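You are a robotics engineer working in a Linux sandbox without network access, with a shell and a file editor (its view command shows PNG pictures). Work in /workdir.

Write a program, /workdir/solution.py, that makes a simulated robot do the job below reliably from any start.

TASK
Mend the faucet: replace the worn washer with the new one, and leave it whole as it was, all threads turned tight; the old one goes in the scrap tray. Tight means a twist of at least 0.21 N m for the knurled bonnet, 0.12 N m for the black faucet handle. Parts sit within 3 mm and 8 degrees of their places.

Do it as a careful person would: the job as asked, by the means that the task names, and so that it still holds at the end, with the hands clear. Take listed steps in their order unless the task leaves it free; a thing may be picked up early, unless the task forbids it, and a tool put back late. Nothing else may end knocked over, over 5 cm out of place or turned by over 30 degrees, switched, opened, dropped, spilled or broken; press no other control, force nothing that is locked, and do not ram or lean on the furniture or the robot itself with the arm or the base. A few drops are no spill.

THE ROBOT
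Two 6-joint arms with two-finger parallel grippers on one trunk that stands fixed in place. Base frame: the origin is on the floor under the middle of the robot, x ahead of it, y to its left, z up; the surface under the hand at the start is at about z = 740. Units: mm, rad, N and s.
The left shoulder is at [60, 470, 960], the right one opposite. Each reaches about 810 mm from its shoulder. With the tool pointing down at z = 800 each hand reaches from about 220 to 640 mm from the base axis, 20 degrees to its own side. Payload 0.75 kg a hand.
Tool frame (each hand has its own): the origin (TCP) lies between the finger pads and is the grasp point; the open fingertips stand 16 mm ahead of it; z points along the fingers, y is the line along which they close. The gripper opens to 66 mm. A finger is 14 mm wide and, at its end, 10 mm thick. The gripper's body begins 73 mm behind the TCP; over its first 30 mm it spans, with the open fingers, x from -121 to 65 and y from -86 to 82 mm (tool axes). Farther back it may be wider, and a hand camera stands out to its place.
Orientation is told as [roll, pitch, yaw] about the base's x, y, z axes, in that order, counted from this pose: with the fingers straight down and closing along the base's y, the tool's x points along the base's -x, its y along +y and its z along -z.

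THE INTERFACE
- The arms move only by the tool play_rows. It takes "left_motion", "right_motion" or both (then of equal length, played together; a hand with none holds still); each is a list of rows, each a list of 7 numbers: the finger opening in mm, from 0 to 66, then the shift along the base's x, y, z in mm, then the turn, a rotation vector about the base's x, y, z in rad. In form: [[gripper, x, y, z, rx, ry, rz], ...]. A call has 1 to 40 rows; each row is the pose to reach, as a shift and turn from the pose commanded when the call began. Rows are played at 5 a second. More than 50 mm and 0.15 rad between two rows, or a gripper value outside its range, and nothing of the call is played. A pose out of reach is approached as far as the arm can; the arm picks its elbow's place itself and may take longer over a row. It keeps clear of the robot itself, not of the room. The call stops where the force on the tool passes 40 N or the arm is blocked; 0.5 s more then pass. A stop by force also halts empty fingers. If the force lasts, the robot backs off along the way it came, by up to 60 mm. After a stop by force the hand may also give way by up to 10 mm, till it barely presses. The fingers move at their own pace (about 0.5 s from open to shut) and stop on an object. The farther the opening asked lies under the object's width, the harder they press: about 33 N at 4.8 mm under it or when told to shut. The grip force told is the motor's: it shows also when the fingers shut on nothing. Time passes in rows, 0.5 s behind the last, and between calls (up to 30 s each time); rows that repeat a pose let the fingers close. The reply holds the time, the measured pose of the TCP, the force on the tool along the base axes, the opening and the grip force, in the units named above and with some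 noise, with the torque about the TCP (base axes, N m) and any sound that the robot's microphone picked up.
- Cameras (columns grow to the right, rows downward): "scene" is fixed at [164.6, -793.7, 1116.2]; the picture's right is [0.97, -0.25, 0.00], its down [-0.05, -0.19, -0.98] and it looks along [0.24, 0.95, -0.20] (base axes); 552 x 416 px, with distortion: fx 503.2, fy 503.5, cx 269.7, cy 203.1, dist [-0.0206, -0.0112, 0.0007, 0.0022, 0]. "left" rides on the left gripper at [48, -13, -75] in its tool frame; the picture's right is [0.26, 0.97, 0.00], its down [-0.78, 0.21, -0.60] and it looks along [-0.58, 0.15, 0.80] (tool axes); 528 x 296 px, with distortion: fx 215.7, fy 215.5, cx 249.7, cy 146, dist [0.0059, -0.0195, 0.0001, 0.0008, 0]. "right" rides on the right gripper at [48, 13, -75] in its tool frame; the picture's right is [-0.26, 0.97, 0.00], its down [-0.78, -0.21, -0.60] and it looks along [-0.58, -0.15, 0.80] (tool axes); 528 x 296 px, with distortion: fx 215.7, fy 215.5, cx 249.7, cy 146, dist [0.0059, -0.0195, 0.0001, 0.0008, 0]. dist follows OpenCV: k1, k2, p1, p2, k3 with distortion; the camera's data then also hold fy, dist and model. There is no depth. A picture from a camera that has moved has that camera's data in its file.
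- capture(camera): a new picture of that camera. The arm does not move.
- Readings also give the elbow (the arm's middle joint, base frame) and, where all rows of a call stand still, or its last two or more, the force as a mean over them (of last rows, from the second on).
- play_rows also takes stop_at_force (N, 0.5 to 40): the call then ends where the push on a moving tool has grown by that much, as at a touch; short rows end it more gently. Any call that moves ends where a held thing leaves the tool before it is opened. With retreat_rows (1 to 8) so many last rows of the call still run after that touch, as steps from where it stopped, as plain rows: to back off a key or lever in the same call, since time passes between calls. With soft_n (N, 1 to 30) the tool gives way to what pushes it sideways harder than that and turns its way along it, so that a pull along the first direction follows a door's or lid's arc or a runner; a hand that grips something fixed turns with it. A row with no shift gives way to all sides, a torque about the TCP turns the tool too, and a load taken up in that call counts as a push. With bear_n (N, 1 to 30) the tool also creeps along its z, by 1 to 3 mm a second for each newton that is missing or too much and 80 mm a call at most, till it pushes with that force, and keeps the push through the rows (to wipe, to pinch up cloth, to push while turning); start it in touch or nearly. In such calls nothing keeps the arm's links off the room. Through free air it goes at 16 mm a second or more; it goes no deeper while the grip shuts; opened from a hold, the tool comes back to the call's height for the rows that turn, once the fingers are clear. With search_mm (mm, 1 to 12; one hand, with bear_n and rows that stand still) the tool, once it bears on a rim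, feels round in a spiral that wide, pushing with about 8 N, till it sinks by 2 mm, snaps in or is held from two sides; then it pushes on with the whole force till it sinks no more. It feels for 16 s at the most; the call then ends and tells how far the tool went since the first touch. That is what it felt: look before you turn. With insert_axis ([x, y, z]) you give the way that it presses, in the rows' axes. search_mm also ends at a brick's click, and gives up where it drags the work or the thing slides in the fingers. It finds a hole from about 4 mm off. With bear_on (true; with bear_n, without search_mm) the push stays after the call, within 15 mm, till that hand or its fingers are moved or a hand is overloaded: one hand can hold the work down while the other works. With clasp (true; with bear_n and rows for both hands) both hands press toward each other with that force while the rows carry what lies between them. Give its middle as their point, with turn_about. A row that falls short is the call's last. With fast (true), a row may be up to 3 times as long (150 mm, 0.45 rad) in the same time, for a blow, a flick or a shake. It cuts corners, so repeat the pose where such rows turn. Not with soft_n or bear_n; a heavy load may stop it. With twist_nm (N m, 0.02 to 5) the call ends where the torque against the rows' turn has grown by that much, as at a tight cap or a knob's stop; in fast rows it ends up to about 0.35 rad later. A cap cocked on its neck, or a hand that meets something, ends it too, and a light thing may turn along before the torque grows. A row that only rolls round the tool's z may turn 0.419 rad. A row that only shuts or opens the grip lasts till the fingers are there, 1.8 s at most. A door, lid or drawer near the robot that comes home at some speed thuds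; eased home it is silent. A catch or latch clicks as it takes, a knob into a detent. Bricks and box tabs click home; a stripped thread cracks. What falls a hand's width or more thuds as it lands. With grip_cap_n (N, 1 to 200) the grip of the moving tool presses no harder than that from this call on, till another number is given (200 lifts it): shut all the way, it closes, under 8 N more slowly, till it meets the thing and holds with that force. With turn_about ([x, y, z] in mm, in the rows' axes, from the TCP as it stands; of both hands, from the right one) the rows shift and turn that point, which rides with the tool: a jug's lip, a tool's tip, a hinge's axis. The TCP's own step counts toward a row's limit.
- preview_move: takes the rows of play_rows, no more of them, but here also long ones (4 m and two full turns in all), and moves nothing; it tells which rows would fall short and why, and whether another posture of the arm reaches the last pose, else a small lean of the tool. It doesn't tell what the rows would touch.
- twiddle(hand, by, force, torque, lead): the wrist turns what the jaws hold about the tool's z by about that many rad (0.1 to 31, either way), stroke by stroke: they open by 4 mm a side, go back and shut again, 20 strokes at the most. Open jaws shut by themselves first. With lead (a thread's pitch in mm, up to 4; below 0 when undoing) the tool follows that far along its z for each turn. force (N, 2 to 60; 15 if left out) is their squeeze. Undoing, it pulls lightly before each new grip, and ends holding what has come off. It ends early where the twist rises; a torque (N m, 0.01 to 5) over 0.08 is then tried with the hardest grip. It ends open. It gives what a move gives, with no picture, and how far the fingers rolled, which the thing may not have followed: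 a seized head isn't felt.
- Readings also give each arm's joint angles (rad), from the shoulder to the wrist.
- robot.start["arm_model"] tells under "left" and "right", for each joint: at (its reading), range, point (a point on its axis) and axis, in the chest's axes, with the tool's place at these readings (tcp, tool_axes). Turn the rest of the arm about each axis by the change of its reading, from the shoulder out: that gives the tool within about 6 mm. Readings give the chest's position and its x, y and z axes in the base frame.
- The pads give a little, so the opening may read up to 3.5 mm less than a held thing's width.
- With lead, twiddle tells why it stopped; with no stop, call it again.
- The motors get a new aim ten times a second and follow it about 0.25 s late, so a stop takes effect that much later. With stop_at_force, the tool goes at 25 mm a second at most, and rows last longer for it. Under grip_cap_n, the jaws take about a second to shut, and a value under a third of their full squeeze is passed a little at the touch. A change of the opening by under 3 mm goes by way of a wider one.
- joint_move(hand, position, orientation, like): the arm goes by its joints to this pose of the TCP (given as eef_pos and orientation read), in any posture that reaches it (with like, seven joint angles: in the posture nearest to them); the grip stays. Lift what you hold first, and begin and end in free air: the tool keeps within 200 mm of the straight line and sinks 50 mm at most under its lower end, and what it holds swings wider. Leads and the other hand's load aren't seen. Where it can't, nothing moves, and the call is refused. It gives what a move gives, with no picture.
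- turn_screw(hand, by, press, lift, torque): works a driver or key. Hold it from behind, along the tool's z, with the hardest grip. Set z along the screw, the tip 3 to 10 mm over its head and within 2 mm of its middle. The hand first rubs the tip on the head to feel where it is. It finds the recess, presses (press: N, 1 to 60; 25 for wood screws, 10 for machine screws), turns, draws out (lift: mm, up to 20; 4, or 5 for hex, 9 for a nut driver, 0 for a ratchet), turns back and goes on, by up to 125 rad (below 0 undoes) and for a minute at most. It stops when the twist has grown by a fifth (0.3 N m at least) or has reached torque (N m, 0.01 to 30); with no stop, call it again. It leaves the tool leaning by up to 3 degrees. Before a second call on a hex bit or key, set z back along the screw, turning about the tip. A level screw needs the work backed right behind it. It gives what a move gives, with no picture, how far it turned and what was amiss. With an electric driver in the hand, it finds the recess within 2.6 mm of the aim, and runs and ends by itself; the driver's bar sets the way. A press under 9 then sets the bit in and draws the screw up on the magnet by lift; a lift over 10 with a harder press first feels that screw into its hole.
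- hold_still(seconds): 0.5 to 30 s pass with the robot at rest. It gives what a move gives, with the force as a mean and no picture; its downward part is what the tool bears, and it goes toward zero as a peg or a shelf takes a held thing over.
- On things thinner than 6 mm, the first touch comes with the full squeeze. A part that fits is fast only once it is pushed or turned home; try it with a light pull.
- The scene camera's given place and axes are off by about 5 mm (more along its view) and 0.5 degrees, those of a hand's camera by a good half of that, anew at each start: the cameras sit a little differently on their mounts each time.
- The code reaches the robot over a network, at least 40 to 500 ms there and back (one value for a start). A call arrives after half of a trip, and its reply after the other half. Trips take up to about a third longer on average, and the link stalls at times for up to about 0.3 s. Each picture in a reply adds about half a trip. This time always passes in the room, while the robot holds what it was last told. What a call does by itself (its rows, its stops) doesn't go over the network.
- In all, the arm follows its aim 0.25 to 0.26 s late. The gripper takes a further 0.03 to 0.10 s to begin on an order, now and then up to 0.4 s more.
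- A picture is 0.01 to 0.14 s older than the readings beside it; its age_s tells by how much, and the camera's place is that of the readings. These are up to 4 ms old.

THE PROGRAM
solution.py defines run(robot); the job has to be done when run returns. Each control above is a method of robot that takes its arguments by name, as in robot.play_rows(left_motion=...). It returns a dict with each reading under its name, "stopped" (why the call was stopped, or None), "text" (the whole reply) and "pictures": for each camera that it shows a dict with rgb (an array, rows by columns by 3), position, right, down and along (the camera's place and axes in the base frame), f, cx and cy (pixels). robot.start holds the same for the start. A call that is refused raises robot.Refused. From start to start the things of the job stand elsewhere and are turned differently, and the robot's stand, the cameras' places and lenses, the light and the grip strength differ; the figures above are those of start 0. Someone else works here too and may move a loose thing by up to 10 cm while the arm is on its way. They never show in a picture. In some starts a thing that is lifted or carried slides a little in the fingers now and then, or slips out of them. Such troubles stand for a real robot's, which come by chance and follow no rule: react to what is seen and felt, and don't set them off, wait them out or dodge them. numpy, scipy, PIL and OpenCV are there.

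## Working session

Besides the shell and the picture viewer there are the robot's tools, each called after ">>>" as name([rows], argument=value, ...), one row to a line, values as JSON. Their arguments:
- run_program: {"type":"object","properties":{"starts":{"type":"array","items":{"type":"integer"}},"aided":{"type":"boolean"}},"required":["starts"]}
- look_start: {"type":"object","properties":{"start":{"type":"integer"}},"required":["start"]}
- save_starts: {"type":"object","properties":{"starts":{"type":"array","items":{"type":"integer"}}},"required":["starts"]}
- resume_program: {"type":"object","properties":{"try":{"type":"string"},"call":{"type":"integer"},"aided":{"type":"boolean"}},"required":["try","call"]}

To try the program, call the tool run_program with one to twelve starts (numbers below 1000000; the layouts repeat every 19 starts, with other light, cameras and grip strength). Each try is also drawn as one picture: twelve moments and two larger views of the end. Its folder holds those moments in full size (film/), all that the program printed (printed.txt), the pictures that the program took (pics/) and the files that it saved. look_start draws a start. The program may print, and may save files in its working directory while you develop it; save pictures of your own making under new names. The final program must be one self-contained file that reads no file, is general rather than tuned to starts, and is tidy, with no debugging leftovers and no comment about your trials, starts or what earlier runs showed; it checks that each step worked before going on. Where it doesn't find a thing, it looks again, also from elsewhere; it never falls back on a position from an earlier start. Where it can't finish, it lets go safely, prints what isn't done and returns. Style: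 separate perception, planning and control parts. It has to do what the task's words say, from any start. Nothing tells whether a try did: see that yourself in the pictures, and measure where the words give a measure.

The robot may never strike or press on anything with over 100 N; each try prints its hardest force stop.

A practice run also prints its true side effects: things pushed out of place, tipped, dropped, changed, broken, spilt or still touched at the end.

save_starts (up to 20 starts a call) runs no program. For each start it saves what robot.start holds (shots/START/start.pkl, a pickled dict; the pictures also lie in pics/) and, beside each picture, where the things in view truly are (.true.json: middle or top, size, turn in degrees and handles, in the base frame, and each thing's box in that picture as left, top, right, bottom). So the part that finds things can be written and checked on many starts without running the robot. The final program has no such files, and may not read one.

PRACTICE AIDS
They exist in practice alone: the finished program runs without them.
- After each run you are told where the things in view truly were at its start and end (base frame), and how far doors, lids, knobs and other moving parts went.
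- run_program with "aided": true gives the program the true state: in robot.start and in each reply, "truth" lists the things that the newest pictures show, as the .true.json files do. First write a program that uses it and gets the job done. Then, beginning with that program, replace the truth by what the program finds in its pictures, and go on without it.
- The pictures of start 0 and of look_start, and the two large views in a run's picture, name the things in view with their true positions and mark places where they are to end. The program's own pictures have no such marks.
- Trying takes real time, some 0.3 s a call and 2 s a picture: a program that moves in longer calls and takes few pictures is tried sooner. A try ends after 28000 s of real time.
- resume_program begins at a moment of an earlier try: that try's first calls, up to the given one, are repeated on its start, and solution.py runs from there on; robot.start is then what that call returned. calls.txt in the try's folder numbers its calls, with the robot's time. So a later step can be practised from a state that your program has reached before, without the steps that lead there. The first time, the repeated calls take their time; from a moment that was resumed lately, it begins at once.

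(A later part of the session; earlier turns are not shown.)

```bash
cd /workdir && cat src/70_skills.py
```

```text
# =====================================================================================
# Skills
# =====================================================================================

# Views for calibrating a hand: the side from which it looks, its lean and roll, and the least distance.
CALIBRATION_VIEWS = [(0, -0.2, 0, 330), (0, 0, 0, 220), (-0.9, 0.6, 0.2, 170), (-1.6, 0, 0, 200), (-2.3, -0.2, 0, 200),
                     (0, 0.8, -0.3, 170), (0, 0, 0.4, 200), (0.9, 0.3, 0, 180), (1.6, 0, 0, 200), (0, 0.1, 0, 160)]
# Places in the faucet's frame over which the table is searched.
SURVEY_PLACES = [(-60, -130, 0), (-60, 130, 0), (-140, 0, 0), (40, 170, 0), (40, -170, 0), (-170, 180, 0), (-170, -180, 0),
                 (-50, 280, 0), (-50, -260, 0)]
WOUND = 2.75  # a stroke turns the last joint from this far on one side to as far on the other


class Bench:
    """The two hands at the faucet, and what they can do there."""

    def __init__(self, robot):
        self.robot = robot
        self.hands = [Hand(robot, side) for side in ("left", "right")]
        self.room = self.main = self.active = None
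        self.calibrated = []
        self.mounted = []  # the parts that are on the stem

    # ---- Getting about ----

    def travel(self, hand, pose, margin=20.0, without=()):
        goal = hand.arm.angles_for(pose)
        if goal is None:
            raise Trouble(f"the {hand.side} hand does not reach {pose.p.round()}")
        hand.follow(route(hand.arm, hand.angles, goal, self.room.gauge(hand.opening, hand.load, without), margin))

    def park(self, hand):
        self.travel(hand, tool_pose(hand.arm.shoulder * [1, 0.8, 1] + (190, 0, 120)), 30)

    def use(self, hand):
        """Make this the hand that works, with the other one out of its way."""
        if hand is not self.active:
            self.park(next(other for other in self.hands if other is not hand))
            self.active = hand
        if hand not in self.calibrated:
            self.calibrate(hand)

    def shots(self, hand, kind, target, distance, count, **options):
        """Shots of a place, each from another side."""
        clearance = self.room.gauge(hand.opening, hand.load)
        for pose in islice(views(hand.arm, self.room, kind, target, distance, clearance, **options), count):
            self.use(hand)
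            self.travel(hand, pose, 25)
            yield hand.look(self.room.bodies(without=[kind]))

    # ---- Getting to know the place ----

    def find_faucet(self):
        shots = (Shot(self.robot.capture(camera="scene")["pictures"]["scene"], []) for _ in range(2))
        for shot in chain(shots, (hand.look([]) for hand in self.hands)):
            if faucet := spot_faucet(shot):
                self.room = Room(faucet)
                self.main = min(self.hands, key=lambda hand: length(hand.arm.shoulder - faucet.pose.p))
                self.use(self.main)
                self.room.faucet = Body(STAND, faucet.pose)
                for part in (WORN_WASHER, BONNET, HANDLE):
                    self.note_mounted(part)
                return
        raise Trouble("the faucet is not to be seen")

    def calibrate(self, hand):
        """Learn the errors of a hand's readings from views of the faucet; the first hand also learns its place."""
        arm, room = hand.arm, self.room
        faucet = Body(STAND, room.faucet.pose, (3, 3, 3, 0, 0, 0)) if self.calibrated else room.faucet
        arm.errors, faucet.errors, fit = np.zeros(12), np.zeros(6), Fit([arm, faucet])
        hand.set_grip(WIDE_OPEN)
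        for side, lean, roll, least in CALIBRATION_VIEWS:
            margin, target = 30 if len(fit.shots) < 4 else 18, faucet.pose.out((20, 0, 100))
            clearance = room.gauge(WIDE_OPEN)
            poses = (viewpoint(arm, target, distance, arm.bearing(target) + side, lean + more, roll)
                     for more in (0, 0.3, 0.6) for distance in range(least, 380, 15))
            pose = next((pose for pose in poses if clearance(pose) > margin and arm.angles_for(pose) is not None), None)
            if pose:
                self.travel(hand, pose, margin)
                shot = hand.look([faucet, *room.things.values()])
                if not fit.shots:
                    hand.set_grip(18)
                    narrow = hand.look([])
                    hand.set_grip(WIDE_OPEN)
                    place_camera(shot, narrow)
                    fit.add(narrow, narrow.fingers)
                fit.add(shot, shot.fingers)
                fit.add(shot, faucet, BRIGHTNESS)
        fit.refine(fit.shots, (3, 2, 2))
        if len(fit.shots) < 4 or fit.support(faucet) < 0.5:
            raise Trouble(f"the {hand.side} hand's pictures do not fit the faucet")
        self.calibrated.append(hand)

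    def note_mounted(self, part):
        self.mounted.append(part)
        self.room.things[part] = Body(part.solids, self.room.faucet.pose @ part.seated)

    def note(self, shot, kind, middle, radius):
        """Seek a thing in a shot, and keep its place if it is there."""
        if body := spot(shot, kind, self.room.faucet.pose, middle, radius):
            self.room.things[kind] = body
        return body

    def look_closely(self, hand, kind):
        place = self.room.things[kind].pose.p
        return any(self.note(shot, kind, place, 130) for shot in self.shots(hand, kind, place, 260 if kind is TRAY else 190, 2))

    def find(self, kind):
        """Find a thing on the table: where it was last seen, or else anywhere round the faucet."""
        faucet, last = self.room.faucet.pose, self.room.things.get(kind)
        hands = [self.active] + [hand for hand in self.hands if hand is not self.active and not self.active.load]
        if last and self.look_closely(self.active, kind):
            return
        places = list(faucet.out(SURVEY_PLACES))
        if last:
            places.sort(key=lambda place: length(place - last.pose.p))
        for hand, place in product(hands, places):
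            for shot in self.shots(hand, kind, place, 340, 1):
                if self.note(shot, kind, place, 200) and self.look_closely(hand, kind):
                    return
        self.room.things.pop(kind, None)
        raise Trouble(f"the {kind.name} is not to be found")

    def free_place(self, part, hands):
        """A bare place on the table for a part, in reach of these hands."""
        for place in islice(parking_places([hand.arm for hand in hands], self.room, part), 8):
            shots = self.shots(self.active, None, place, 240, 1)
            if any(is_bare(shot, self.room.faucet.pose, place, 35, 0.3 if self.active.load else 0.7) for shot in shots):
                return place
        raise Trouble(f"there is no free place for the {part.name}")

    # ---- Handling parts on the table ----

    def take(self, hand, part):
        """Count a part that the fingers have shut on as their load."""
        pose = hand.pose.inverse() @ self.room.things.pop(part).pose
        pose = Pose(pose.p * [1, 0, 1], turn(np.arctan2(pose.R[0, 2], pose.R[2, 2]) * Y))
        hand.part, hand.load = part, Body(part.solids, pose, held=True)

    def check_load(self, hand):
        """See how its load sits in a hand now; gives the shot."""
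        shot = hand.look(self.room.bodies())
        shot.bodies.remove(hand.load)
        hand.load = spot_held(shot, hand.part, hand.load.pose) or hand.load
        shot.bodies.append(hand.load)
        return shot

    def pick(self, hand, part):
        """Pick a part up from the table."""
        self.use(hand)
        hand.set_grip(part.width + PICK_SLACK)
        for _ in range(4):
            pose, choice = self.room.things[part].pose, plan_grasp(hand.arm, self.room, part)[1]
            if choice is None:
                raise Trouble(f"the {part.name} is out of the {hand.side} hand's reach")
            self.travel(hand, hover_pose(part, grasp_pose(part, pose, *choice)))
            body = self.note(hand.look(self.room.bodies(without=[part])), part, pose.p, 45)
            if not body:
                raise Trouble(f"the {part.name} is no longer where it was")
            if length(body.pose.p - pose.p) < 8:
                break
        grasp = grasp_pose(part, body.pose, *choice)
        hand.settle(grasp.shifted(-8 * grasp.R[:, 2]), 1.2)
        hand.sink(grasp)
        hand.set_grip(0)
        if abs(hand.opening - part.width) > 4:
            raise Trouble(f"the fingers have missed the {part.name}")
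        self.take(hand, part)
        hand.glide(hand.pose.shifted(40 * Z), 8)
        self.check_load(hand)

    def set_down(self, hand, place):
        """Stand the part in a hand on the table."""
        part, yaw = hand.part, plan_setting(hand.arm, self.room, hand.part, hand.load, place)
        if yaw is None:
            raise Trouble(f"the {part.name} cannot be set down there")
        self.travel(hand, holding_pose(hand.load, place + (part.foot + 40) * Z, yaw))
        if not is_bare(self.check_load(hand), self.room.faucet.pose, place, 30, 0):
            raise Trouble(f"the place for the {part.name} is no longer free")
        pose = holding_pose(hand.load, place + part.foot * Z, yaw)
        hand.settle(pose.shifted(10 * Z), 1.5)
        if hand.sink(pose.shifted(-10 * Z)) > 16:
            raise Trouble(f"the {part.name} does not get down to the table")
        self.room.things[part] = Body(part.solids, upright(np.r_[(hand.pose @ hand.load.pose).p[:2], place[2] + part.foot]))
        hand.let_go(part.width + PICK_SLACK)
        hand.glide(hover_pose(part, hand.pose))

    def fetch(self, part):
        """Get a part from the table into the main hand; the other hand brings it nearer if need be."""
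        for _ in range(3):
            if not self.active.load:
                self.find(part)
                costs = {hand: plan_grasp(hand.arm, self.room, part)[0] + 0.3 * (hand is not self.main) for hand in self.hands}
                self.pick(min(costs, key=costs.get), part)
            if self.active is self.main:
                return
            self.set_down(self.active, self.free_place(part, self.hands))
            self.use(self.main)
        raise Trouble(f"the {part.name} does not get into the {self.main.side} hand")

    def drop_in_tray(self):
        """Lay the worn washer, which the active hand holds, in the tray."""
        hand = self.active
        for _ in range(4):
            tray, pose = self.room.things[TRAY].pose, plan_drop(hand.arm, self.room, hand.load)
            if pose is None:
                raise Trouble("the tray is out of reach")
            self.travel(hand, pose.shifted(50 * Z))
            if not self.note(hand.look(self.room.bodies(without=[TRAY])), TRAY, tray.p, 40):
                self.find(TRAY)
            elif length((self.room.things[TRAY].pose.p - tray.p)[:2]) < 10:
                hand.glide(pose.shifted(12 * Z))
                hand.sink(pose)
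                hand.let_go(WORN_WASHER.width + STEM_SLACK)
                return hand.glide(pose.shifted(50 * Z))
        raise Trouble("the tray does not stay where it is seen")

    def is_scrapped(self):
        """Whether the worn washer is seen in the tray."""
        place = self.room.things[TRAY].pose.p
        return any(self.note(shot, TRAY, place, 130) and holds_scrap(shot, self.room.things[TRAY].pose)
                   for shot in self.shots(self.active, TRAY, place, 230, 2))

    # ---- Handling parts on the faucet; all by the main hand ----

    def enter(self, pose):
        """Bring the hand in over the stem from the side, above a pose."""
        hand = self.main
        gate = gate_pose(hand.arm, self.room, pose, hand.load)
        hand.settle(beside(hand.arm, gate), 2)
        hand.glide(gate)

    def leave_stem(self):
        """Draw the hand up and away from the stem; an empty one first unwinds its last joint."""
        hand = self.main
        if not hand.load:
            hand.roll(-hand.wound)
        gate = gate_pose(hand.arm, self.room, hand.pose, hand.load)
        for _ in range(4):
            if hand.pose.p[2] < gate.p[2] - 2:
                hand.glide(gate.shifted(Z), 6, free=gate.p[2] - hand.pose.p[2] < 8)
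        hand.glide(beside(hand.arm, hand.pose))

    def grip_on_stem(self, part, foot, wound):
        """Wind the open hand's last joint, centre it on the stem, and shut it; whether the part is in it."""
        hand = self.main
        if abs(wound - hand.wound) > 0.2:
            hand.roll(wound - hand.wound)
        hand.settle(tool_pose(self.room.on_stem(foot + part.grip), hand.yaw))
        hand.set_grip(0)
        return abs(hand.opening - part.width) < 3

    def reach_to_stem(self, part):
        """Bring the open fingers to a part on the stem."""
        hand, place = self.main, self.room.on_stem(max(part.seat + part.grip, STEM_TOP + 20))
        self.use(hand)
        hand.set_grip(part.width + STEM_SLACK + 6)
        pose = tool_pose(place, hand.arm.bearing(place))
        self.travel(hand, beside(hand.arm, pose))
        self.enter(pose)

    def comes_free(self):
        """Try what the fingers hold with a light pull."""
        hand, before = self.main, self.main.pose
        hand.glide(before.shifted(8 * Z), 4, free=False)
        if hand.pose.p[2] - before.p[2] > 3.5:
            return True
        hand.follow([hand.angles], free=False)
        return False

    def take_off(self, part):
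        """Unscrew a part if it has a thread, and lift it off the stem."""
        hand = self.main
        self.reach_to_stem(part)
        for stroke in range(9):
            foot = part.seat + min(part.thread, 0.3 * stroke * part.thread) + (0 if part.thread else (0, 1.5, -1.5)[stroke % 3])
            if self.grip_on_stem(part, foot, -WOUND if part.thread else 0):
                if part.thread:
                    hand.roll(2 * WOUND, 0.3)
                if self.comes_free():
                    self.room.things[part] = Body(part.solids, upright(hand.pose.p + (part.foot - part.grip) * Z))
                    self.mounted.remove(part)
                    self.take(hand, part)
                    return self.leave_stem()
            hand.set_grip(part.width + STEM_SLACK)
        raise Trouble(f"the {part.name} does not come off")

    def put_on(self):
        """Slip the part in the main hand over the stem, down to its seat or its thread, and let go of it."""
        hand, part = self.main, self.main.part
        rest, height, yaw = part.seat + part.thread, STEM_TOP, plan_insertion(hand.arm, self.room, part, hand.load)
        if yaw is None:
            raise Trouble(f"the {part.name} does not reach the stem as it is held")

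        def at(foot, offset=(0, 0, 0)):
            return holding_pose(hand.load, self.room.on_stem(foot + part.foot) + offset, yaw)

        self.travel(hand, beside(hand.arm, gate_pose(hand.arm, self.room, at(height), hand.load)))
        self.check_load(hand)
        self.enter(at(height))
        for offset in chain([(0, 0, 0)] * 2, 1.5 * circle(1.5, 1.2), 3 * circle(3, 1.7)):
            hand.glide(at(height + 4, offset), free=False)
            self.check_load(hand)
            hand.settle(at(height + 4, offset), 0.6)
            height = rest - 3 + hand.sink(at(rest - 3, offset))
            if height < rest + 4:
                hand.let_go(part.width + STEM_SLACK)
                return self.note_mounted(part)
        raise Trouble(f"the {part.name} does not go onto the stem")

    def turn_in(self, part, by, pace, twist):
        """One stroke clockwise, bearing down lightly; how far it went, and whether the twist has ended it."""
        hand = self.main
        if not self.grip_on_stem(part, part.seat + part.thread / 2, WOUND):
            raise Trouble(f"the {part.name} is not on the stem")
        hand.glide(hand.pose.shifted(-3 * Z), free=False, ease=False)
        wound, stopped = hand.wound, not hand.roll(-by, pace, twist_nm=twist)
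        turned = wound - hand.wound
        hand.set_grip(part.width + STEM_SLACK)
        hand.anchor()
        return turned, stopped

    def tighten(self, part):
        """Screw a part down till it seats, then slowly on to its torque."""
        for _ in range(9):
            if self.turn_in(part, 2 * WOUND, 0.14, 0.08)[1] and self.turn_in(part, 1.15, 0.03, part.twist)[1]:
                return
        raise Trouble(f"the {part.name} does not get tight")

    def is_seated(self, part):
        target = self.room.on_stem(part.seat + 10)
        for shot in self.shots(self.main, part, target, 160, 3, leans=(0.7, 0.5, 0.3)):
            height = height_over_seat(shot, part, self.room.faucet.pose)
            if height is not None and abs(height) < 2.5:
                return True
        return False
```

```bash
cd /workdir && cat src/30_vision.py src/40_finding.py
```

```text
# =====================================================================================
# Perception: fitting shapes to pictures
# =====================================================================================

SAMPLE_PX = 3.0  # spacing of the outline points in a picture
EDGE_NOISE_PX = 0.9
RANDOM = np.random.default_rng(0)


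class Body:
    """A thing at rest, in the room or (held) in the tool's frame, with its pose and how well that is known."""

    def __init__(self, solids, pose, spread=(0, 0, 0, 0, 0, 0), held=False):
        self.solids, self.guess, self.held = solids, pose, held
        self.spread = np.maximum(np.array(spread, float), 1e-6)
        self.errors = np.zeros(6)

    @property
    def pose(self):
        return self.guess.nudged(self.errors)

    @property
    def surface(self):
        return self.pose.out(np.concatenate([solid.surface for solid in self.solids]))


def picture_pose(picture):
    axes = np.array([picture["right"], picture["down"], picture["along"]], float).T
    return Pose(picture["position"], nearest_rotation(axes))


class Shot:
    """A picture and the bodies that it may show; errors is the camera's own slack in it."""

    HAND_SLACK = [0.3, 0.3, 0.3, 0.0015, 0.0015, 0.0015]
    FIXED_SLACK = [5.0, 5.0, 5.0, 0.009, 0.009, 0.009]

    def __init__(self, picture, bodies, arm=None, angles=None, opening=None):
        self.picture, self.opening = picture, opening
        self.rgb = np.asarray(picture["rgb"], np.float32) / 255
        self.smooth = cv2.GaussianBlur(self.rgb, (0, 0), 0.7)
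        self.size = np.array(self.rgb.shape[1::-1])
        self.focus = np.array([picture["f"], picture.get("fy", picture["f"])])
        self.middle = np.array([picture["cx"], picture["cy"]])
        self.distortion = np.array(picture.get("dist", np.zeros(5)), float)
        self.told = picture_pose(picture)
        self.arm, self.angles = arm, angles
        self.fingers = Body(finger_solids(opening), Pose(), held=True) if arm else None
        self.bodies = list(bodies) + ([self.fingers] if arm else [])
        self.errors, self.spread = np.zeros(6), np.array(self.HAND_SLACK if arm else self.FIXED_SLACK)
        self.matches = {}

    @property
    def camera(self):
        if self.arm is None:
            return self.told.nudged(self.errors)
        return (self.arm.true_pose(self.angles) @ self.arm.mount).nudged(self.errors)

    def relation(self, body):
        """A body's pose in the camera's frame."""
        return (self.arm.mount if body.held else self.camera).inverse() @ body.pose

    def pixels(self, points):
        """Where points of the camera's frame show; those far out of view land far outside the picture."""
        flat = points[..., :2] / np.maximum(points[..., 2:], 1e-3)
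        x, y = np.clip(flat[..., 0], -1.6, 1.6), np.clip(flat[..., 1], -1.6, 1.6)
        k1, k2, p1, p2, k3 = self.distortion
        square = np.minimum(x * x + y * y, 2.6)
        bulge = square * (k1 + square * (k2 + square * k3))
        flat = flat + np.stack([x * bulge + 2 * p1 * x * y + p2 * (square + 2 * x * x),
                                y * bulge + 2 * p2 * x * y + p1 * (square + 2 * y * y)], -1)
        return flat * self.focus + self.middle

    def inside(self, pixels, margin=2):
        return np.all((pixels >= margin) & (pixels <= self.size - 1 - margin), -1)

    def hidden(self, points, bodies=None, dark_only=False):
        """Which points of the camera's frame lie behind one of the bodies."""
        hidden = np.zeros(len(points), bool)
        for body in self.bodies if bodies is None else bodies:
            relation = self.relation(body)
            eye, local = relation.into(np.zeros(3)), relation.into(points)
            for solid in body.solids:
                if not dark_only or solid.look == DARK or body is self.fingers:
                    hidden |= solid.hides(eye, local)
        return hidden

    def outline(self, body, among=None):
        """The visible outline of a body: points in its frame, outward normals in the picture, and looks."""
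        relation = self.relation(body)
        eye = relation.into(np.zeros(3))
        shown = [solid for solid in body.solids if solid.look is not None]
        pieces = [solid.outline(eye, SAMPLE_PX * length(eye - solid.middle) / self.focus[0]) for solid in shown]
        points, tangents, outward = gathered(pieces)
        looks = np.concatenate([np.full(len(piece[0]), solid.look) for piece, solid in zip(pieces, shown)])
        seen, tangents, outward = relation.out(points), tangents @ relation.R.T, outward @ relation.R.T
        across = unit(np.cross(seen, tangents))
        across *= np.sign((across * outward).sum(1, keepdims=True))
        along = self.pixels(seen + 0.1 * tangents) - self.pixels(seen)
        normals = unit(along[:, ::-1] * [1, -1])
        normals *= np.sign(((self.pixels(seen + 0.1 * across) - self.pixels(seen)) * normals).sum(1, keepdims=True))
        beside = across * 2.0 * seen[:, 2:] / self.focus[0]
        others = [other for other in (self.bodies if among is None else among) if other is not body]
        good = (seen[:, 2] > 5) & ~self.hidden(seen, [body] + others)
        good &= ~self.hidden(0.98 * (seen + beside), others) & ~self.hidden(0.98 * (seen - beside), others)
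        good &= (looks != DARK) | ~self.hidden(5 * (seen + beside), [body] + others, dark_only=True)
        return points[good], normals[good], looks[good]

    def match(self, body, reach):
        """Seek the picture's edge within reach pixels of each outline point."""
        points, normals, looks = self.outline(body)
        pixels = self.pixels(self.relation(body).out(points))
        keep = self.inside(pixels, 3)
        points, normals, looks, pixels = points[keep], normals[keep], looks[keep], pixels[keep]
        if not len(points):
            self.matches[body] = Matches(points, pixels, normals, np.zeros(0))
            return
        steps = np.arange(-reach - 1, reach + 1.01, 0.5)
        line = pixels[:, None] + steps[:, None] * normals[:, None]
        tangents = normals[:, None, ::-1] * [1, -1]
        profile = sum(sample(self.smooth, line + shift * tangents) for shift in (-1, 0, 1)) / 3
        slope, steps = profile[:, 2:] - profile[:, :-2], steps[1:-1]
        strength = np.where(looks[:, None] == EITHER, np.linalg.norm(slope, axis=2),
                            looks[:, None] * slope.sum(2) / np.sqrt(3))
        contrast = strength / (profile[:, 1:-1].mean(2) + 0.04)
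        peak = (strength[:, 1:-1] >= strength[:, :-2]) & (strength[:, 1:-1] > strength[:, 2:])
        merit = peak * np.minimum(contrast[:, 1:-1], 0.6) * np.exp(-0.5 * (steps[1:-1] / (0.8 * reach)) ** 2)
        rows, best = np.arange(len(points)), merit.argmax(1) + 1
        before, at, after = (strength[rows, best + k] for k in (-1, 0, 1))
        offset = steps[best] + 0.25 * np.clip((before - after) / np.minimum(before - 2 * at + after, -1e-9), -2, 2)
        weights = np.clip((contrast[rows, best] - 0.04) / 0.15, 0, 1) * (merit.max(1) > 0)
        self.matches[body] = Matches(points, pixels + offset[:, None] * normals, normals, weights)

    def rates(self, body, points):
        """Where a body's points show, and how they move in the picture with each estimate's errors."""
        camera = self.arm.mount if body.held else self.camera
        places = body.pose.out(points)
        seen = camera.into(places)
        pixels = self.pixels(seen)
        per_mm = np.stack([self.pixels(seen + 0.01 * axis) - pixels for axis in camera.R], -1) / 0.01

        def about(pivot):
            return np.concatenate([per_mm, np.cross((places - pivot)[:, None], per_mm)], -1)

        rates, by_camera = {body: about(body.pose.p)}, -about(camera.p)
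        if body.held:
            rates[self.arm] = np.concatenate([np.zeros_like(by_camera), by_camera], -1)
            return pixels, rates
        rates[self] = by_camera
        if self.arm:
            tool, by_joint = self.arm.chain(self.angles + self.arm.errors[:6])
            rates[self.arm] = np.concatenate([-about(tool.p) @ by_joint, by_camera @ np.kron(np.eye(2), tool.R)], -1)
        return pixels, rates

    def misses(self, body):
        matches = self.matches[body]
        return ((self.pixels(self.relation(body).out(matches.points)) - matches.pixels) * matches.normals).sum(1)

    def support(self, body):
        """How many of a body's outline points lie on an edge, and how many there are."""
        weights = self.matches[body].weights
        return float((weights * (np.abs(self.misses(body)) < 1.0)).sum()), len(weights)

    def evidence(self, body):
        """How much of the picture's edges a body's outline explains; what it covers twice counts once."""
        matches = self.matches[body]
        fits = matches.weights * np.exp(-self.misses(body) ** 2)
        near = np.linalg.norm(matches.pixels[:, None] - matches.pixels, axis=2) / SAMPLE_PX
        return float((fits / np.maximum(1, np.maximum(1 - near, 0).sum(1)) - 0.2).sum())

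    def mask(self, bodies, margin=3):
        """Which pixels show one of these bodies, or lie close beside it."""
        mask = np.zeros(self.size[::-1], np.uint8)
        for body in bodies:
            for solid in body.solids:
                points = self.relation(body).out(solid.surface)
                pixels = np.clip(self.pixels(points[points[:, 2] > 2]), -4000, 4000)
                if len(pixels):
                    cv2.fillConvexPoly(mask, cv2.convexHull(pixels.round().astype(np.int32)), 1)
        return cv2.dilate(mask, np.ones((2 * margin + 1,) * 2, np.uint8)) > 0

    def level(self, tint):
        return np.log(self.smooth + 0.04) @ np.float32(tint)

    def visible(self, places):
        """Where places in the room show in the picture, and which of them are in sight."""
        seen = self.camera.into(places)
        pixels = self.pixels(seen)
        return pixels, self.inside(pixels) & (seen[:, 2] > 0) & ~self.hidden(seen)


def gradients(levels, blur, mask):
    """The gradients of one or two levels of a picture, capped in strength and left blank under a mask."""
    field = np.concatenate([np.stack(np.gradient(cv2.GaussianBlur(level, (0, 0), blur))[::-1], -1) for level in levels], -1)
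    return field / np.maximum(np.linalg.norm(field, axis=-1, keepdims=True), 0.2 / blur) * ~mask[..., None]


class Matches:
    def __init__(self, points, pixels, normals, weights):
        self.points, self.pixels, self.normals, self.weights = points, pixels, normals, weights


def sample(image, pixels):
    """The image's values at a two-dimensional array of pixel places."""
    pixels = np.asarray(pixels, np.float32)
    return np.concatenate([cv2.remap(image, part[..., 0], part[..., 1], cv2.INTER_LINEAR)
                           for part in np.array_split(pixels, len(pixels) // 30000 + 1)])


def edge_scores(field, pixels, normals, looks):
    """How well each trial's outline points (trials x points x 2) lie on fitting edges, from -1 to 1."""
    across = (sample(field, pixels).reshape(*pixels.shape[:2], -1, 2) * normals[:, None]).sum(-1)
    return np.where(looks == EITHER, 0.6 * (np.linalg.norm(across, axis=-1) - 0.2), looks * across[..., 0]).mean(-1)


class Fit:
    """A least-squares estimate of bodies' poses, and perhaps of an arm's errors, from the edges in shots."""

    def __init__(self, free):
        self.free, self.shots, self.sought = list(free), [], {}

    def slices(self):
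        ends = np.cumsum([len(item.errors) for item in self.free + self.shots])
        return {item: slice(end - len(item.errors), end) for item, end in zip(self.free + self.shots, ends)}, ends[-1]

    def jacobian(self, shot, body, points):
        slices, count = self.slices()
        pixels, rates = shot.rates(body, points)
        jacobian = np.zeros((len(points), 2, count))
        for item in rates.keys() & slices.keys():
            jacobian[:, :, slices[item]] = rates[item]
        return pixels, jacobian

    def equations(self, tolerance):
        items = self.free + self.shots
        stiffness = np.concatenate([item.spread for item in items]) ** -2.0
        matrix, pull = np.diag(stiffness), -stiffness * np.concatenate([item.errors for item in items])
        for shot in self.shots:
            for body, matches in shot.matches.items():
                if body in self.sought[shot] and len(matches.points):
                    pixels, jacobian = self.jacobian(shot, body, matches.points)
                    misses = ((pixels - matches.pixels) * matches.normals).sum(1)
                    rows = np.einsum("ni,nij->nj", matches.normals, jacobian)
                    weights = matches.weights / (1 + (misses / tolerance) ** 2) / EDGE_NOISE_PX ** 2
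                    matrix += rows.T @ (rows * weights[:, None])
                    pull -= rows.T @ (misses * weights)
        return matrix, pull

    def apply(self, step):
        for item, part in self.slices()[0].items():
            item.errors = item.errors + step[part]

    def refine(self, shots, reaches=(4, 3, 2, 2)):
        for reach in reaches:
            for shot in shots:
                for body in self.sought[shot]:
                    shot.match(body, reach)
            for _ in range(2):
                self.apply(np.linalg.solve(*self.equations(0.3 * reach)))

    def snap(self, shot, body, tint, trials=20000):
        """Jump to the likely estimate under which a body's outline lies best on a shot's edges."""
        among = [other for other in shot.bodies if other is not shot.fingers]
        points, normals, looks = (part[::2] for part in shot.outline(body, among))
        pixels, jacobian = self.jacobian(shot, body, points)
        keep = shot.inside(pixels, -40)
        if keep.sum() < 6:
            return
        pixels, jacobian, normals, looks = pixels[keep], jacobian[keep], normals[keep], looks[keep]
        root = np.linalg.cholesky(np.linalg.inv(self.equations(1.0)[0]))
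        left, sizes, right = np.linalg.svd((jacobian @ root).reshape(-1, len(root)), full_matrices=False)
        modes = (left[:, :6] * sizes[:6]).T.astype(np.float32)
        spreads = sizes[:6] / np.sqrt(len(pixels))
        if spreads[0] < 1.0:
            return
        mask = shot.mask([shot.fingers] if shot.arm and body is not shot.fingers else [])

        def scores(draws, blur):
            trial = pixels.astype(np.float32) + (draws.astype(np.float32) @ modes).reshape(len(draws), -1, 2)
            field = gradients([shot.level(tint)], blur, mask)
            return edge_scores(field, trial, normals, looks) - 0.002 * (draws ** 2).sum(1)

        draws = 1.4 * RANDOM.standard_normal((int(min(trials, 300 * spreads[0] * spreads[1] + 300)), 6))
        for blur, jitter in ((2.5, 2.0), (1.6, 1.2), (1.2, 0.6)):
            draws = np.repeat(draws[np.argsort(-scores(draws, blur))[:40]], 60, axis=0)
            draws += RANDOM.standard_normal(draws.shape) * np.minimum(jitter / (spreads + 1e-9), 0.5)
        self.apply(root @ right[:6].T @ draws[scores(draws, 1.2).argmax()])

    def add(self, shot, body, tint=None):
        """Seek a body in a shot: close to where it is expected or, with a tint to go by, wherever it is likely."""
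        if shot not in self.shots:
            self.shots.append(shot)
            self.sought[shot] = []
        if tint:
            self.snap(shot, body, tint)
        self.sought[shot].append(body)
        self.refine([shot])

    def support(self, body):
        """The share of a body's outline that lies on edges, over all shots."""
        counts = np.array([shot.support(body) for shot in self.shots if body in self.sought[shot]]).sum(0)
        return counts[0] / max(counts[1], 10)

    def doubt(self, item):
        """The standard deviations of an item's errors."""
        return np.sqrt(np.diag(np.linalg.inv(self.equations(1.0)[0])))[self.slices()[0][item]]


# =====================================================================================
# Perception: finding things
# =====================================================================================

FAUCET_SCORE = 0.33  # the least edge score at which the faucet counts as seen
THING_MERIT = 1.05  # the least sum of edge score and support at which a loose thing does


def grid(middle, radius, step):
    """Level places in a square round a middle."""
    steps = np.arange(-radius + step / 2, radius, step)
    return middle + np.stack(np.meshgrid(steps, steps, [0.0]), -1).reshape(-1, 3)


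def slide(shot, field, body, shifts, among=()):
    """The edge scores of a body's outline under each of some shifts, and where the outline then shows."""
    points, normals, looks = (part[::len(part) // 100 + 1] for part in shot.outline(body, among))
    if len(points) < 6:
        return np.zeros(len(shifts)), np.zeros((len(shifts), 1, 2))
    relation = shot.relation(body)
    pixels = shot.pixels(np.float32(relation.out(points) + (shifts @ body.pose.R @ relation.R.T)[:, None]))
    return edge_scores(field, pixels, normals, looks), pixels


def search(shot, level, mask, solids, rests, middle, radius, blur):
    """Slide a shape over a level square, in each rest; (score, pose) of where it fits the shot, the best first."""
    field, camera, found = gradients([level], blur, mask), shot.camera, []
    tile = 2 * radius / np.ceil(2 * radius / (0.25 * length(camera.p - middle)))
    for centre in grid(middle, radius, tile):
        if not shot.inside(shot.pixels(camera.into(centre)), -30):
            continue
        shifts = grid(np.zeros(3), tile / 2, 1.2 * blur * length(camera.p - centre) / shot.focus[0])
        for rest in rests:
            scores, pixels = slide(shot, field, Body(solids, rest.shifted(centre)), shifts)
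            in_sight = sample(np.float32(~mask), pixels[None, scores.argmax()]).mean()
            found.append((float(scores.max() / max(in_sight, 0.6)), rest.shifted(centre + shifts[scores.argmax()])))
    return sorted(found, key=lambda trial: -trial[0])


def spot_faucet(shot):
    """The whole faucet, roughly, wherever it stands on the table before the robot; None if it is not seen."""
    rests = [upright((0, 0, 0), yaw) for yaw in (-0.3, 0, 0.3)]
    found = search(shot, shot.level(BRIGHTNESS), shot.mask(shot.bodies), WHOLE_FAUCET, rests,
                   np.array([430, 0, TABLE_Z]), 300, 1.6)
    if found and found[0][0] > FAUCET_SCORE:
        return Body(WHOLE_FAUCET, found[0][1], (20, 20, 5, 0, 0, 0.1))


def wood_level(shot, level, faucet):
    """A tint's level on the bare table."""
    pixels, seen = shot.visible(grid(faucet.out((-40, 0, 0)), 180, 15))
    return np.median(sample(level, pixels[None, seen]) if seen.sum() > 20 else level)


def has_colour(shot, kind, pose, faucet):
    pixels, seen = shot.visible(pose.out(kind.patch))
    levels = ((shot.level(tint), limits) for tint, limits in kind.colour.items())
    return seen.mean() > 0.3 and all(low < np.median(sample(level, pixels[None, seen])) - wood_level(shot, level, faucet) < high
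                                     for level, (low, high) in levels)


def spot(shot, kind, faucet, middle, radius):
    """A thing of this kind on the table round middle, apart from the shot's bodies; None if none is seen."""
    level, look = shot.level(kind.tint), kind.face[0].look
    wood = wood_level(shot, level, faucet)
    level = np.minimum(level, wood + 0.2) if look == DARK else np.maximum(level, wood - 0.2)
    middle = np.r_[middle[:2], faucet.p[2]]
    size = np.ptp(Body(kind.solids, Pose()).surface[:, 0]) * shot.focus[0] / length(shot.camera.p - middle)
    found = search(shot, level, shot.mask(shot.bodies, 2), kind.face, kind.rests, middle, radius, np.clip(size / 18, 1.1, 3))
    likely = ((score, pose) for score, pose in found
              if score > 0.3 and np.all(np.prod(faucet.into(pose.p)[:2] - WORKPLACE, axis=0) < 0)
              and has_colour(shot, kind, pose, faucet))
    trials = [(THING_MERIT, None)]
    for score, pose in islice(likely, 6):
        body = Body(kind.solids, pose, (10, 10, 1.2, 0, 0, 0.1))
        fit = Fit([body])
        fit.add(shot, body)
        trials.append((score + fit.support(body), body))
    return max(trials, key=lambda trial: trial[0])[1]


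def holds_scrap(shot, tray):
    """Whether something of a washer's size lies on the red floor of the tray."""
    pixels, seen = shot.visible(tray.out([(x, y, 8) for x in range(-46, 47, 2) for y in range(-34, 35, 2)]))
    redness = sample(shot.level(REDNESS), pixels[None])[0][seen]
    return seen.mean() > 0.5 and (redness < 0.55 * np.median(redness)).sum() > 25


def is_bare(shot, faucet, place, radius, least_seen):
    """Whether the shot shows nothing but wood within radius of a place, and at least a share of that."""
    places = grid(place, radius, 3.0)
    pixels, seen = shot.visible(places[np.linalg.norm(places - place, axis=1) < radius])
    odd = np.zeros(len(seen), bool)
    for tint, limit in ((REDNESS, 0.09), (GREYNESS, 0.33), (BRIGHTNESS, -0.9)):
        level = cv2.GaussianBlur(shot.level(tint), (0, 0), 1.0)
        odd |= (sample(level, pixels[None])[0] - wood_level(shot, level, faucet)) / limit > 1
    return seen.mean() >= least_seen and odd[seen].sum() < 0.04 * len(seen)


def place_camera(wide, narrow):
    """Learn roughly where a hand's camera sits, from what changes in its picture as the fingers close in."""
    change = np.abs(np.log(wide.smooth + 0.04) - np.log(narrow.smooth + 0.04)).max(2, keepdims=True)
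    rgb = np.repeat(np.interp(change, (0.2, 0.9), (200, 50)), 3, axis=2)
    shot = Shot({**narrow.picture, "rgb": rgb}, [], narrow.arm, narrow.angles, narrow.opening)
    Fit([shot.arm]).add(shot, shot.fingers, BRIGHTNESS)


def spot_held(shot, part, guess):
    """How a part sits in the fingers, which centre it but let it slide and pivot; None if it is not seen there."""
    def fitted(pose, spread):
        body = Body(part.solids, pose, spread, held=True)
        fit = Fit([body])
        fit.add(shot, body)
        return shot.evidence(body), body

    field = gradients([shot.level(BRIGHTNESS), 0.7 * shot.level(GREYNESS)], 1.0, shot.mask([shot.fingers], 0))
    shifts = np.array([(x, 0, z) for x in np.arange(-10, 10.1, 0.5) for z in range(-10, 13)])
    moved = []
    for pivot in np.arange(-0.5, 0.5, 1.2 / max(part.foot, 17)):
        body = Body(part.solids, guess.nudged(np.r_[0, 0, 0, pivot * Y]), held=True)
        scores = slide(shot, field, body, shifts, [shot.fingers])[0] - (shifts ** 2).sum(1) / 8000 - pivot ** 2 / 20
        moved.append((scores.max(), body.pose.shifted(shifts[scores.argmax()])))
    evidence, unmoved = fitted(guess, (1, 0.6, 1, 0.015, 0.02, 0))
    trials = [fitted(pose, (2, 1, 2, 0.015, 0.05, 0)) for _, pose in sorted(moved, key=lambda trial: -trial[0])[:6]]
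    body = max(trials + [(1.08 * evidence, unmoved)], key=lambda trial: trial[0])[1]
    found, count = shot.support(body)
    return body if found > 0.35 * count else None


def height_over_seat(shot, part, faucet):
    """How far a part on the stem is above its seat; None if it is not seen there."""
    stand = Body(STAND, faucet, (1, 1, 1, 0, 0, 0))
    body = Body(part.solids, faucet @ part.seated, (1, 1, 4, 0, 0, 0))
    shot.bodies = [stand, body, shot.fingers]
    fit = Fit([stand, body])
    fit.add(shot, stand)
    fit.add(shot, body, BRIGHTNESS)
    return body.errors[2] - stand.errors[2] if fit.support(body) > 0.3 else None
```

```bash
cd /workdir && cat dev.py x3.py lg.sh t14.py ed.py build.py
```

```text
import pickle, time, os, sys, traceback
np.set_printoptions(linewidth=200,suppress=True,precision=2)
class Log:
    def __init__(s,robot,base=0):
        s.r=robot; s.log=[]; s.start=robot.start; s.Refused=robot.Refused; s.n=base; s.truth={}; s.add('start',{},robot.start)
    def add(s,name,kw,rep):
        d={k:v for k,v in rep.items() if k!='pictures'}
        d['pictures']={c:dict(p) for c,p in rep.get('pictures',{}).items()}
        tr=rep.get('truth') or []
        for t in (tr['things'] if isinstance(tr,dict) else tr): s.truth[t['name']]=t
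        d['n']=s.n
        s.log.append((name,kw,d))
    def __getattr__(s,name):
        def f(**kw):
            s.n+=1
            rep=getattr(s.r,name)(**kw); s.add(name,kw,rep)
            if name not in('play_rows','capture','joint_move') or rep.get('stopped'): print('--',s.n,name,{k:v for k,v in kw.items() if 'motion' not in k},'stopped=',rep.get('stopped'),'|',said(rep))
            elif said(rep) and name=='play_rows': print('--',s.n,said(rep))
            return rep
        return f
    def save(s): pickle.dump(s.log,open('log.pkl','wb'))
def said(rep):
    return ' / '.join(l for l in rep.get('text','').split('\n') if l.strip() and not l.startswith(('left_','right_','chest','time_s','left joints','right joints')))[:600]
class Pk(pickle.Pickler):
    def persistent_id(s,o):
        if isinstance(o,Log): return 'robot'
        if isinstance(o,Kind): return 'cls:'+next(k for k,v in globals().items() if v is o)
        if isinstance(o,type) and globals().get(o.__name__) is o and o.__module__==Pose.__module__: return 'cls:'+o.__name__
class Un(pickle.Unpickler):
    robot=None
    def persistent_load(s,p): return s.robot if p=='robot' else globals()[p[4:]]
def dumps(o,name):
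    import copyreg
    class P(Pk):
        def reducer_override(s,o):
            if not isinstance(o,(type,Log)) and type(o).__module__==Pose.__module__ and hasattr(o,'__dict__') and type(o).__name__ in globals():
                return copyreg._reconstructor,(type(o),object,None),o.__dict__
            return NotImplemented
    P(open(name,'wb')).dump(o)
def loads(name,robot=None):
    u=Un(open(name,'rb')); u.robot=robot; return u.load()
def state(h,label=''):
    P=h.pose; r=h.reply; s=h.side
    print(label,'#',h.robot.n,'p',P.p,'tilt',np.degrees(P.R[:2,2]),'yaw %.0f'%np.degrees(Pose(R=P.R@TOOL_DOWN).yaw),'w',h.opening,h.squeeze,'F',r[s+'_wrist_force'],r[s+'_torque'],'c',h.bands.centre*1e3,'b',h.bands.band*1e3)
import builtins
def print(*a,**k):
    with open('dev.txt','a') as f: builtins.print(*a,file=f)
def oops(): print(traceback.format_exc()); builtins.print(traceback.format_exc().splitlines()[-1])
def ck(b,name):
    n=b.robot.n; print('CK',name,n)
    dumps(b,'ck_%s.pkl'%name.replace(' ','_'))
DEPTH=[0]
def brief(v):
    if isinstance(v,Kind): return v.name
    if isinstance(v,Hand): return v.side
    if isinstance(v,Body): return ('held' if v.held else 'body')+brief(v.pose)
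    if isinstance(v,Pose): return '<%s t%s>'%(v.p.round(1),np.degrees(v.R[:2,2]).round(1))
    if isinstance(v,(float,np.floating)): return '%.2f'%v
    if isinstance(v,(tuple,list)): return '('+','.join(map(brief,v))+')'
    if isinstance(v,(Shot,Arm,Room,Bench)): return ''
    return str(v)
ROBOT=[None]
def traced(f,extra=None,enter=True):
    def g(*a,**k):
        if isinstance(a[0],Bench): ROBOT[0]=a[0].robot
        n=lambda:getattr(ROBOT[0],'n',0)
        head='%s(%s)'%(f.__name__,' '.join(filter(None,map(brief,a))))
        if enter: print(' '*DEPTH[0]+'#%d'%n(),head)
        DEPTH[0]+=1
        try: v=f(*a,**k)
        except Trouble as e: print(' '*DEPTH[0]+'#%d !!'%n(),f.__name__,e); raise
        finally: DEPTH[0]-=1
        x=extra(v,*a) if extra else ''
        if not enter or v is not None or x: print(' '*DEPTH[0]+'#%d'%n(),head if not enter else ' '+f.__name__,'->',brief(v),x)
        return v
    return g
def hs(h): return 'at%s w%.1f f%.0f F%s'%(brief(h.pose),h.opening,h.squeeze,h.reply[h.side+'_wrist_force'])
LAST={}
_search=search
def search(*a):
    v=_search(*a); LAST['s']=v[0][0] if v else 0; return v
_support=Fit.support
def _sup(s,b):
    LAST['u']=_support(s,b); return LAST['u']
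Fit.support=_sup
for n in 'find_faucet find free_place pick set_down fetch drop_in_tray take_off put_on tighten is_seated leave_stem is_scrapped'.split(): setattr(Bench,n,traced(getattr(Bench,n)))
Bench.calibrate=traced(Bench.calibrate,lambda v,b,h:'%s %s %s sup %.2f'%(b.room.faucet.pose.p,np.degrees(h.arm.errors[:6]),h.arm.errors[6:9],LAST['u']))
Bench.grip_on_stem=traced(Bench.grip_on_stem,lambda v,b,*a:hs(b.main),False)
Bench.comes_free=traced(Bench.comes_free,lambda v,b,*a:hs(b.main),False)
Hand.sink=traced(Hand.sink,lambda v,h,*a:hs(h),False)
_roll=Hand.roll
def roll(h,by,pace=.4,**o):
    w=h.wound; z=h.pose.p[2]; v=_roll(h,by,pace,**o)
    if h.grip==0: print(' '*DEPTH[0]+'#%d roll %.2f went %.2f dz %.1f twist %.2f'%(h.robot.n,by,h.wound-w,h.pose.p[2]-z,h.twist),h.reply['stopped'] or '')
    else: LAST['free']=h.twist
    return v
Hand.roll=roll
spot=traced(spot,lambda v,*a:'score %.2f'%LAST['s'],False)
spot_held=traced(spot_held,lambda v,*a:'sup %.2f'%LAST['u'],False)
height_over_seat=traced(height_over_seat,lambda v,*a:'sup %.2f'%LAST['u'],False)
is_bare=traced(is_bare,None,False); plan_grasp=traced(plan_grasp,None,False); plan_drop=traced(plan_drop,None,False); plan_insertion=traced(plan_insertion,None,False)
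def run(robot):
    r=Log(robot); b=None
    try:
        b=Bench(r); b.find_faucet(); h=b.main
        b.find(TRAY); b.find(NEW_WASHER); ck(b,'found')
        for part in (HANDLE,BONNET):
            place=b.free_place(part,[h]); b.take_off(part); b.set_down(h,place); ck(b,part.name+'_off')
        b.find(TRAY); b.take_off(WORN_WASHER); b.drop_in_tray(); b.is_scrapped(); ck(b,'scrapped')
        for part in (NEW_WASHER,BONNET,HANDLE):
            b.fetch(part); ck(b,part.name+'_fetched'); b.put_on(); ck(b,part.name+'_on')
            if part.thread: b.tighten(part)
            b.leave_stem(); b.is_seated(part)
        b.park(h)
    except Exception: oops()
    r.save(); ck(b,'end')
#!/bin/sh
# lg.sh RUN from to : log lines between call numbers
awk -v a=${2:-0} -v b=${3:-99999} '{ if (match($0,/#[0-9]+/)) n=substr($0,RSTART+1,RLENGTH-1)+0; if (n>=a && n<=b) print }' runs/$1/dev.txt | grep -v '^ *File\|^ *[~^]*$\|^    [a-z]\|^Traceback' | sed 's/  */ /g; s/\[ /[/g' | cut -c1-${4:-190}
from off import *
import glob
for st in range(19):
    s0=pickle.load(open(f'shots/{st}/start.pkl','rb')); tr={}
    for f in glob.glob(f'shots/{st}/pics/*.true.json'):
        for t in json.load(open(f))['things']: tr[t['name']]=t
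    arms={h:mk_arm(s0,h) for h in('left','right')}
    F=np.r_[tr['knurled bonnet']['centre'][:2],740]; room=Room(Body(STAND,upright(F)))
    main=min(arms,key=lambda h:length(arms[h].shoulder-F)); A=arms[main]; t0=time.time()
    if 'scrap tray' not in tr or 'new washer' not in tr: print(st,'missing',list(tr)); continue
    room.things[TRAY]=Body(TRAY.solids,upright(np.r_[tr['scrap tray']['centre'][:2],740],np.radians(tr['scrap tray']['yaw'])))
    room.things[NEW_WASHER]=Body(NEW_WASHER.solids,upright(tr['new washer']['centre']))
    out=[]
    for part in (HANDLE,BONNET):
        p=next(parking_places([A],room,part),None); out.append((p-F)[:2].astype(int).tolist()+[plan_setting(A,room,part,Body(part.solids,Pose((0,0,part.grip-part.foot),TOOL_DOWN),held=True),p) is not None])
        room.things[part]=Body(part.solids,upright(p+part.foot*Z))
    load=Body(WORN_WASHER.solids,Pose((0,0,13),TOOL_DOWN),held=True); D=plan_drop(A,room,load)
    g={h:plan_grasp(arms[h],room,NEW_WASHER) for h in arms}
    rel=next(parking_places(list(arms.values()),room,NEW_WASHER),None)
    gate=tool_pose(F+(0,0,198),A.bearing(F)); ins=[plan_insertion(A,room,p,Body(p.solids,Pose((0,0,p.grip-p.foot),turn(t*Y)@TOOL_DOWN),held=True)) for p,t in ((HANDLE,0),(HANDLE,.1),(HANDLE,-.1),(NEW_WASHER,.3),(NEW_WASHER,-.3))]; out.append([None if y is None else round(y-A.bearing(F),1) for y in ins])
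    print(st,main[0],'gate %.0f'%A.stretch(gate),out,'relay',None if rel is None else (rel-F)[:2].astype(int).tolist(),'drop',None if D is None else (room.things[TRAY].pose.into(D.out((0,0,13))).round().astype(int).tolist(),round(np.pi-D.tilt,1)),
      {h[0]:(round(c,2),ch and (round(ch[0]-arms[h].bearing(room.things[NEW_WASHER].pose.p),1),ch[1])) for h,(c,ch) in g.items()},[round(plan_grasp(A,room,p)[0],2) for p in(HANDLE,BONNET)],'%.0fs'%(time.time()-t0))
def edit(p,*pairs):
    s=open(p).read()
    for a,b in pairs:
        if isinstance(a,tuple):
            i=s.index(a[0]); j=s.index(a[1],i) if a[1] else len(s); s=s[:i]+b+s[j:]
        else:
            assert a in s,(p,a); s=s.replace(a,b)
    open(p,'w').write(s)
import sys,glob
src=''.join(open(f).read() for f in sorted(glob.glob('/workdir/src/*.py')))
open('/workdir/lib.py','w').write(src)
for extra in sys.argv[1:]: src+='\n\n'+open(extra).read()
open('/workdir/solution.py','w').write(src)
```

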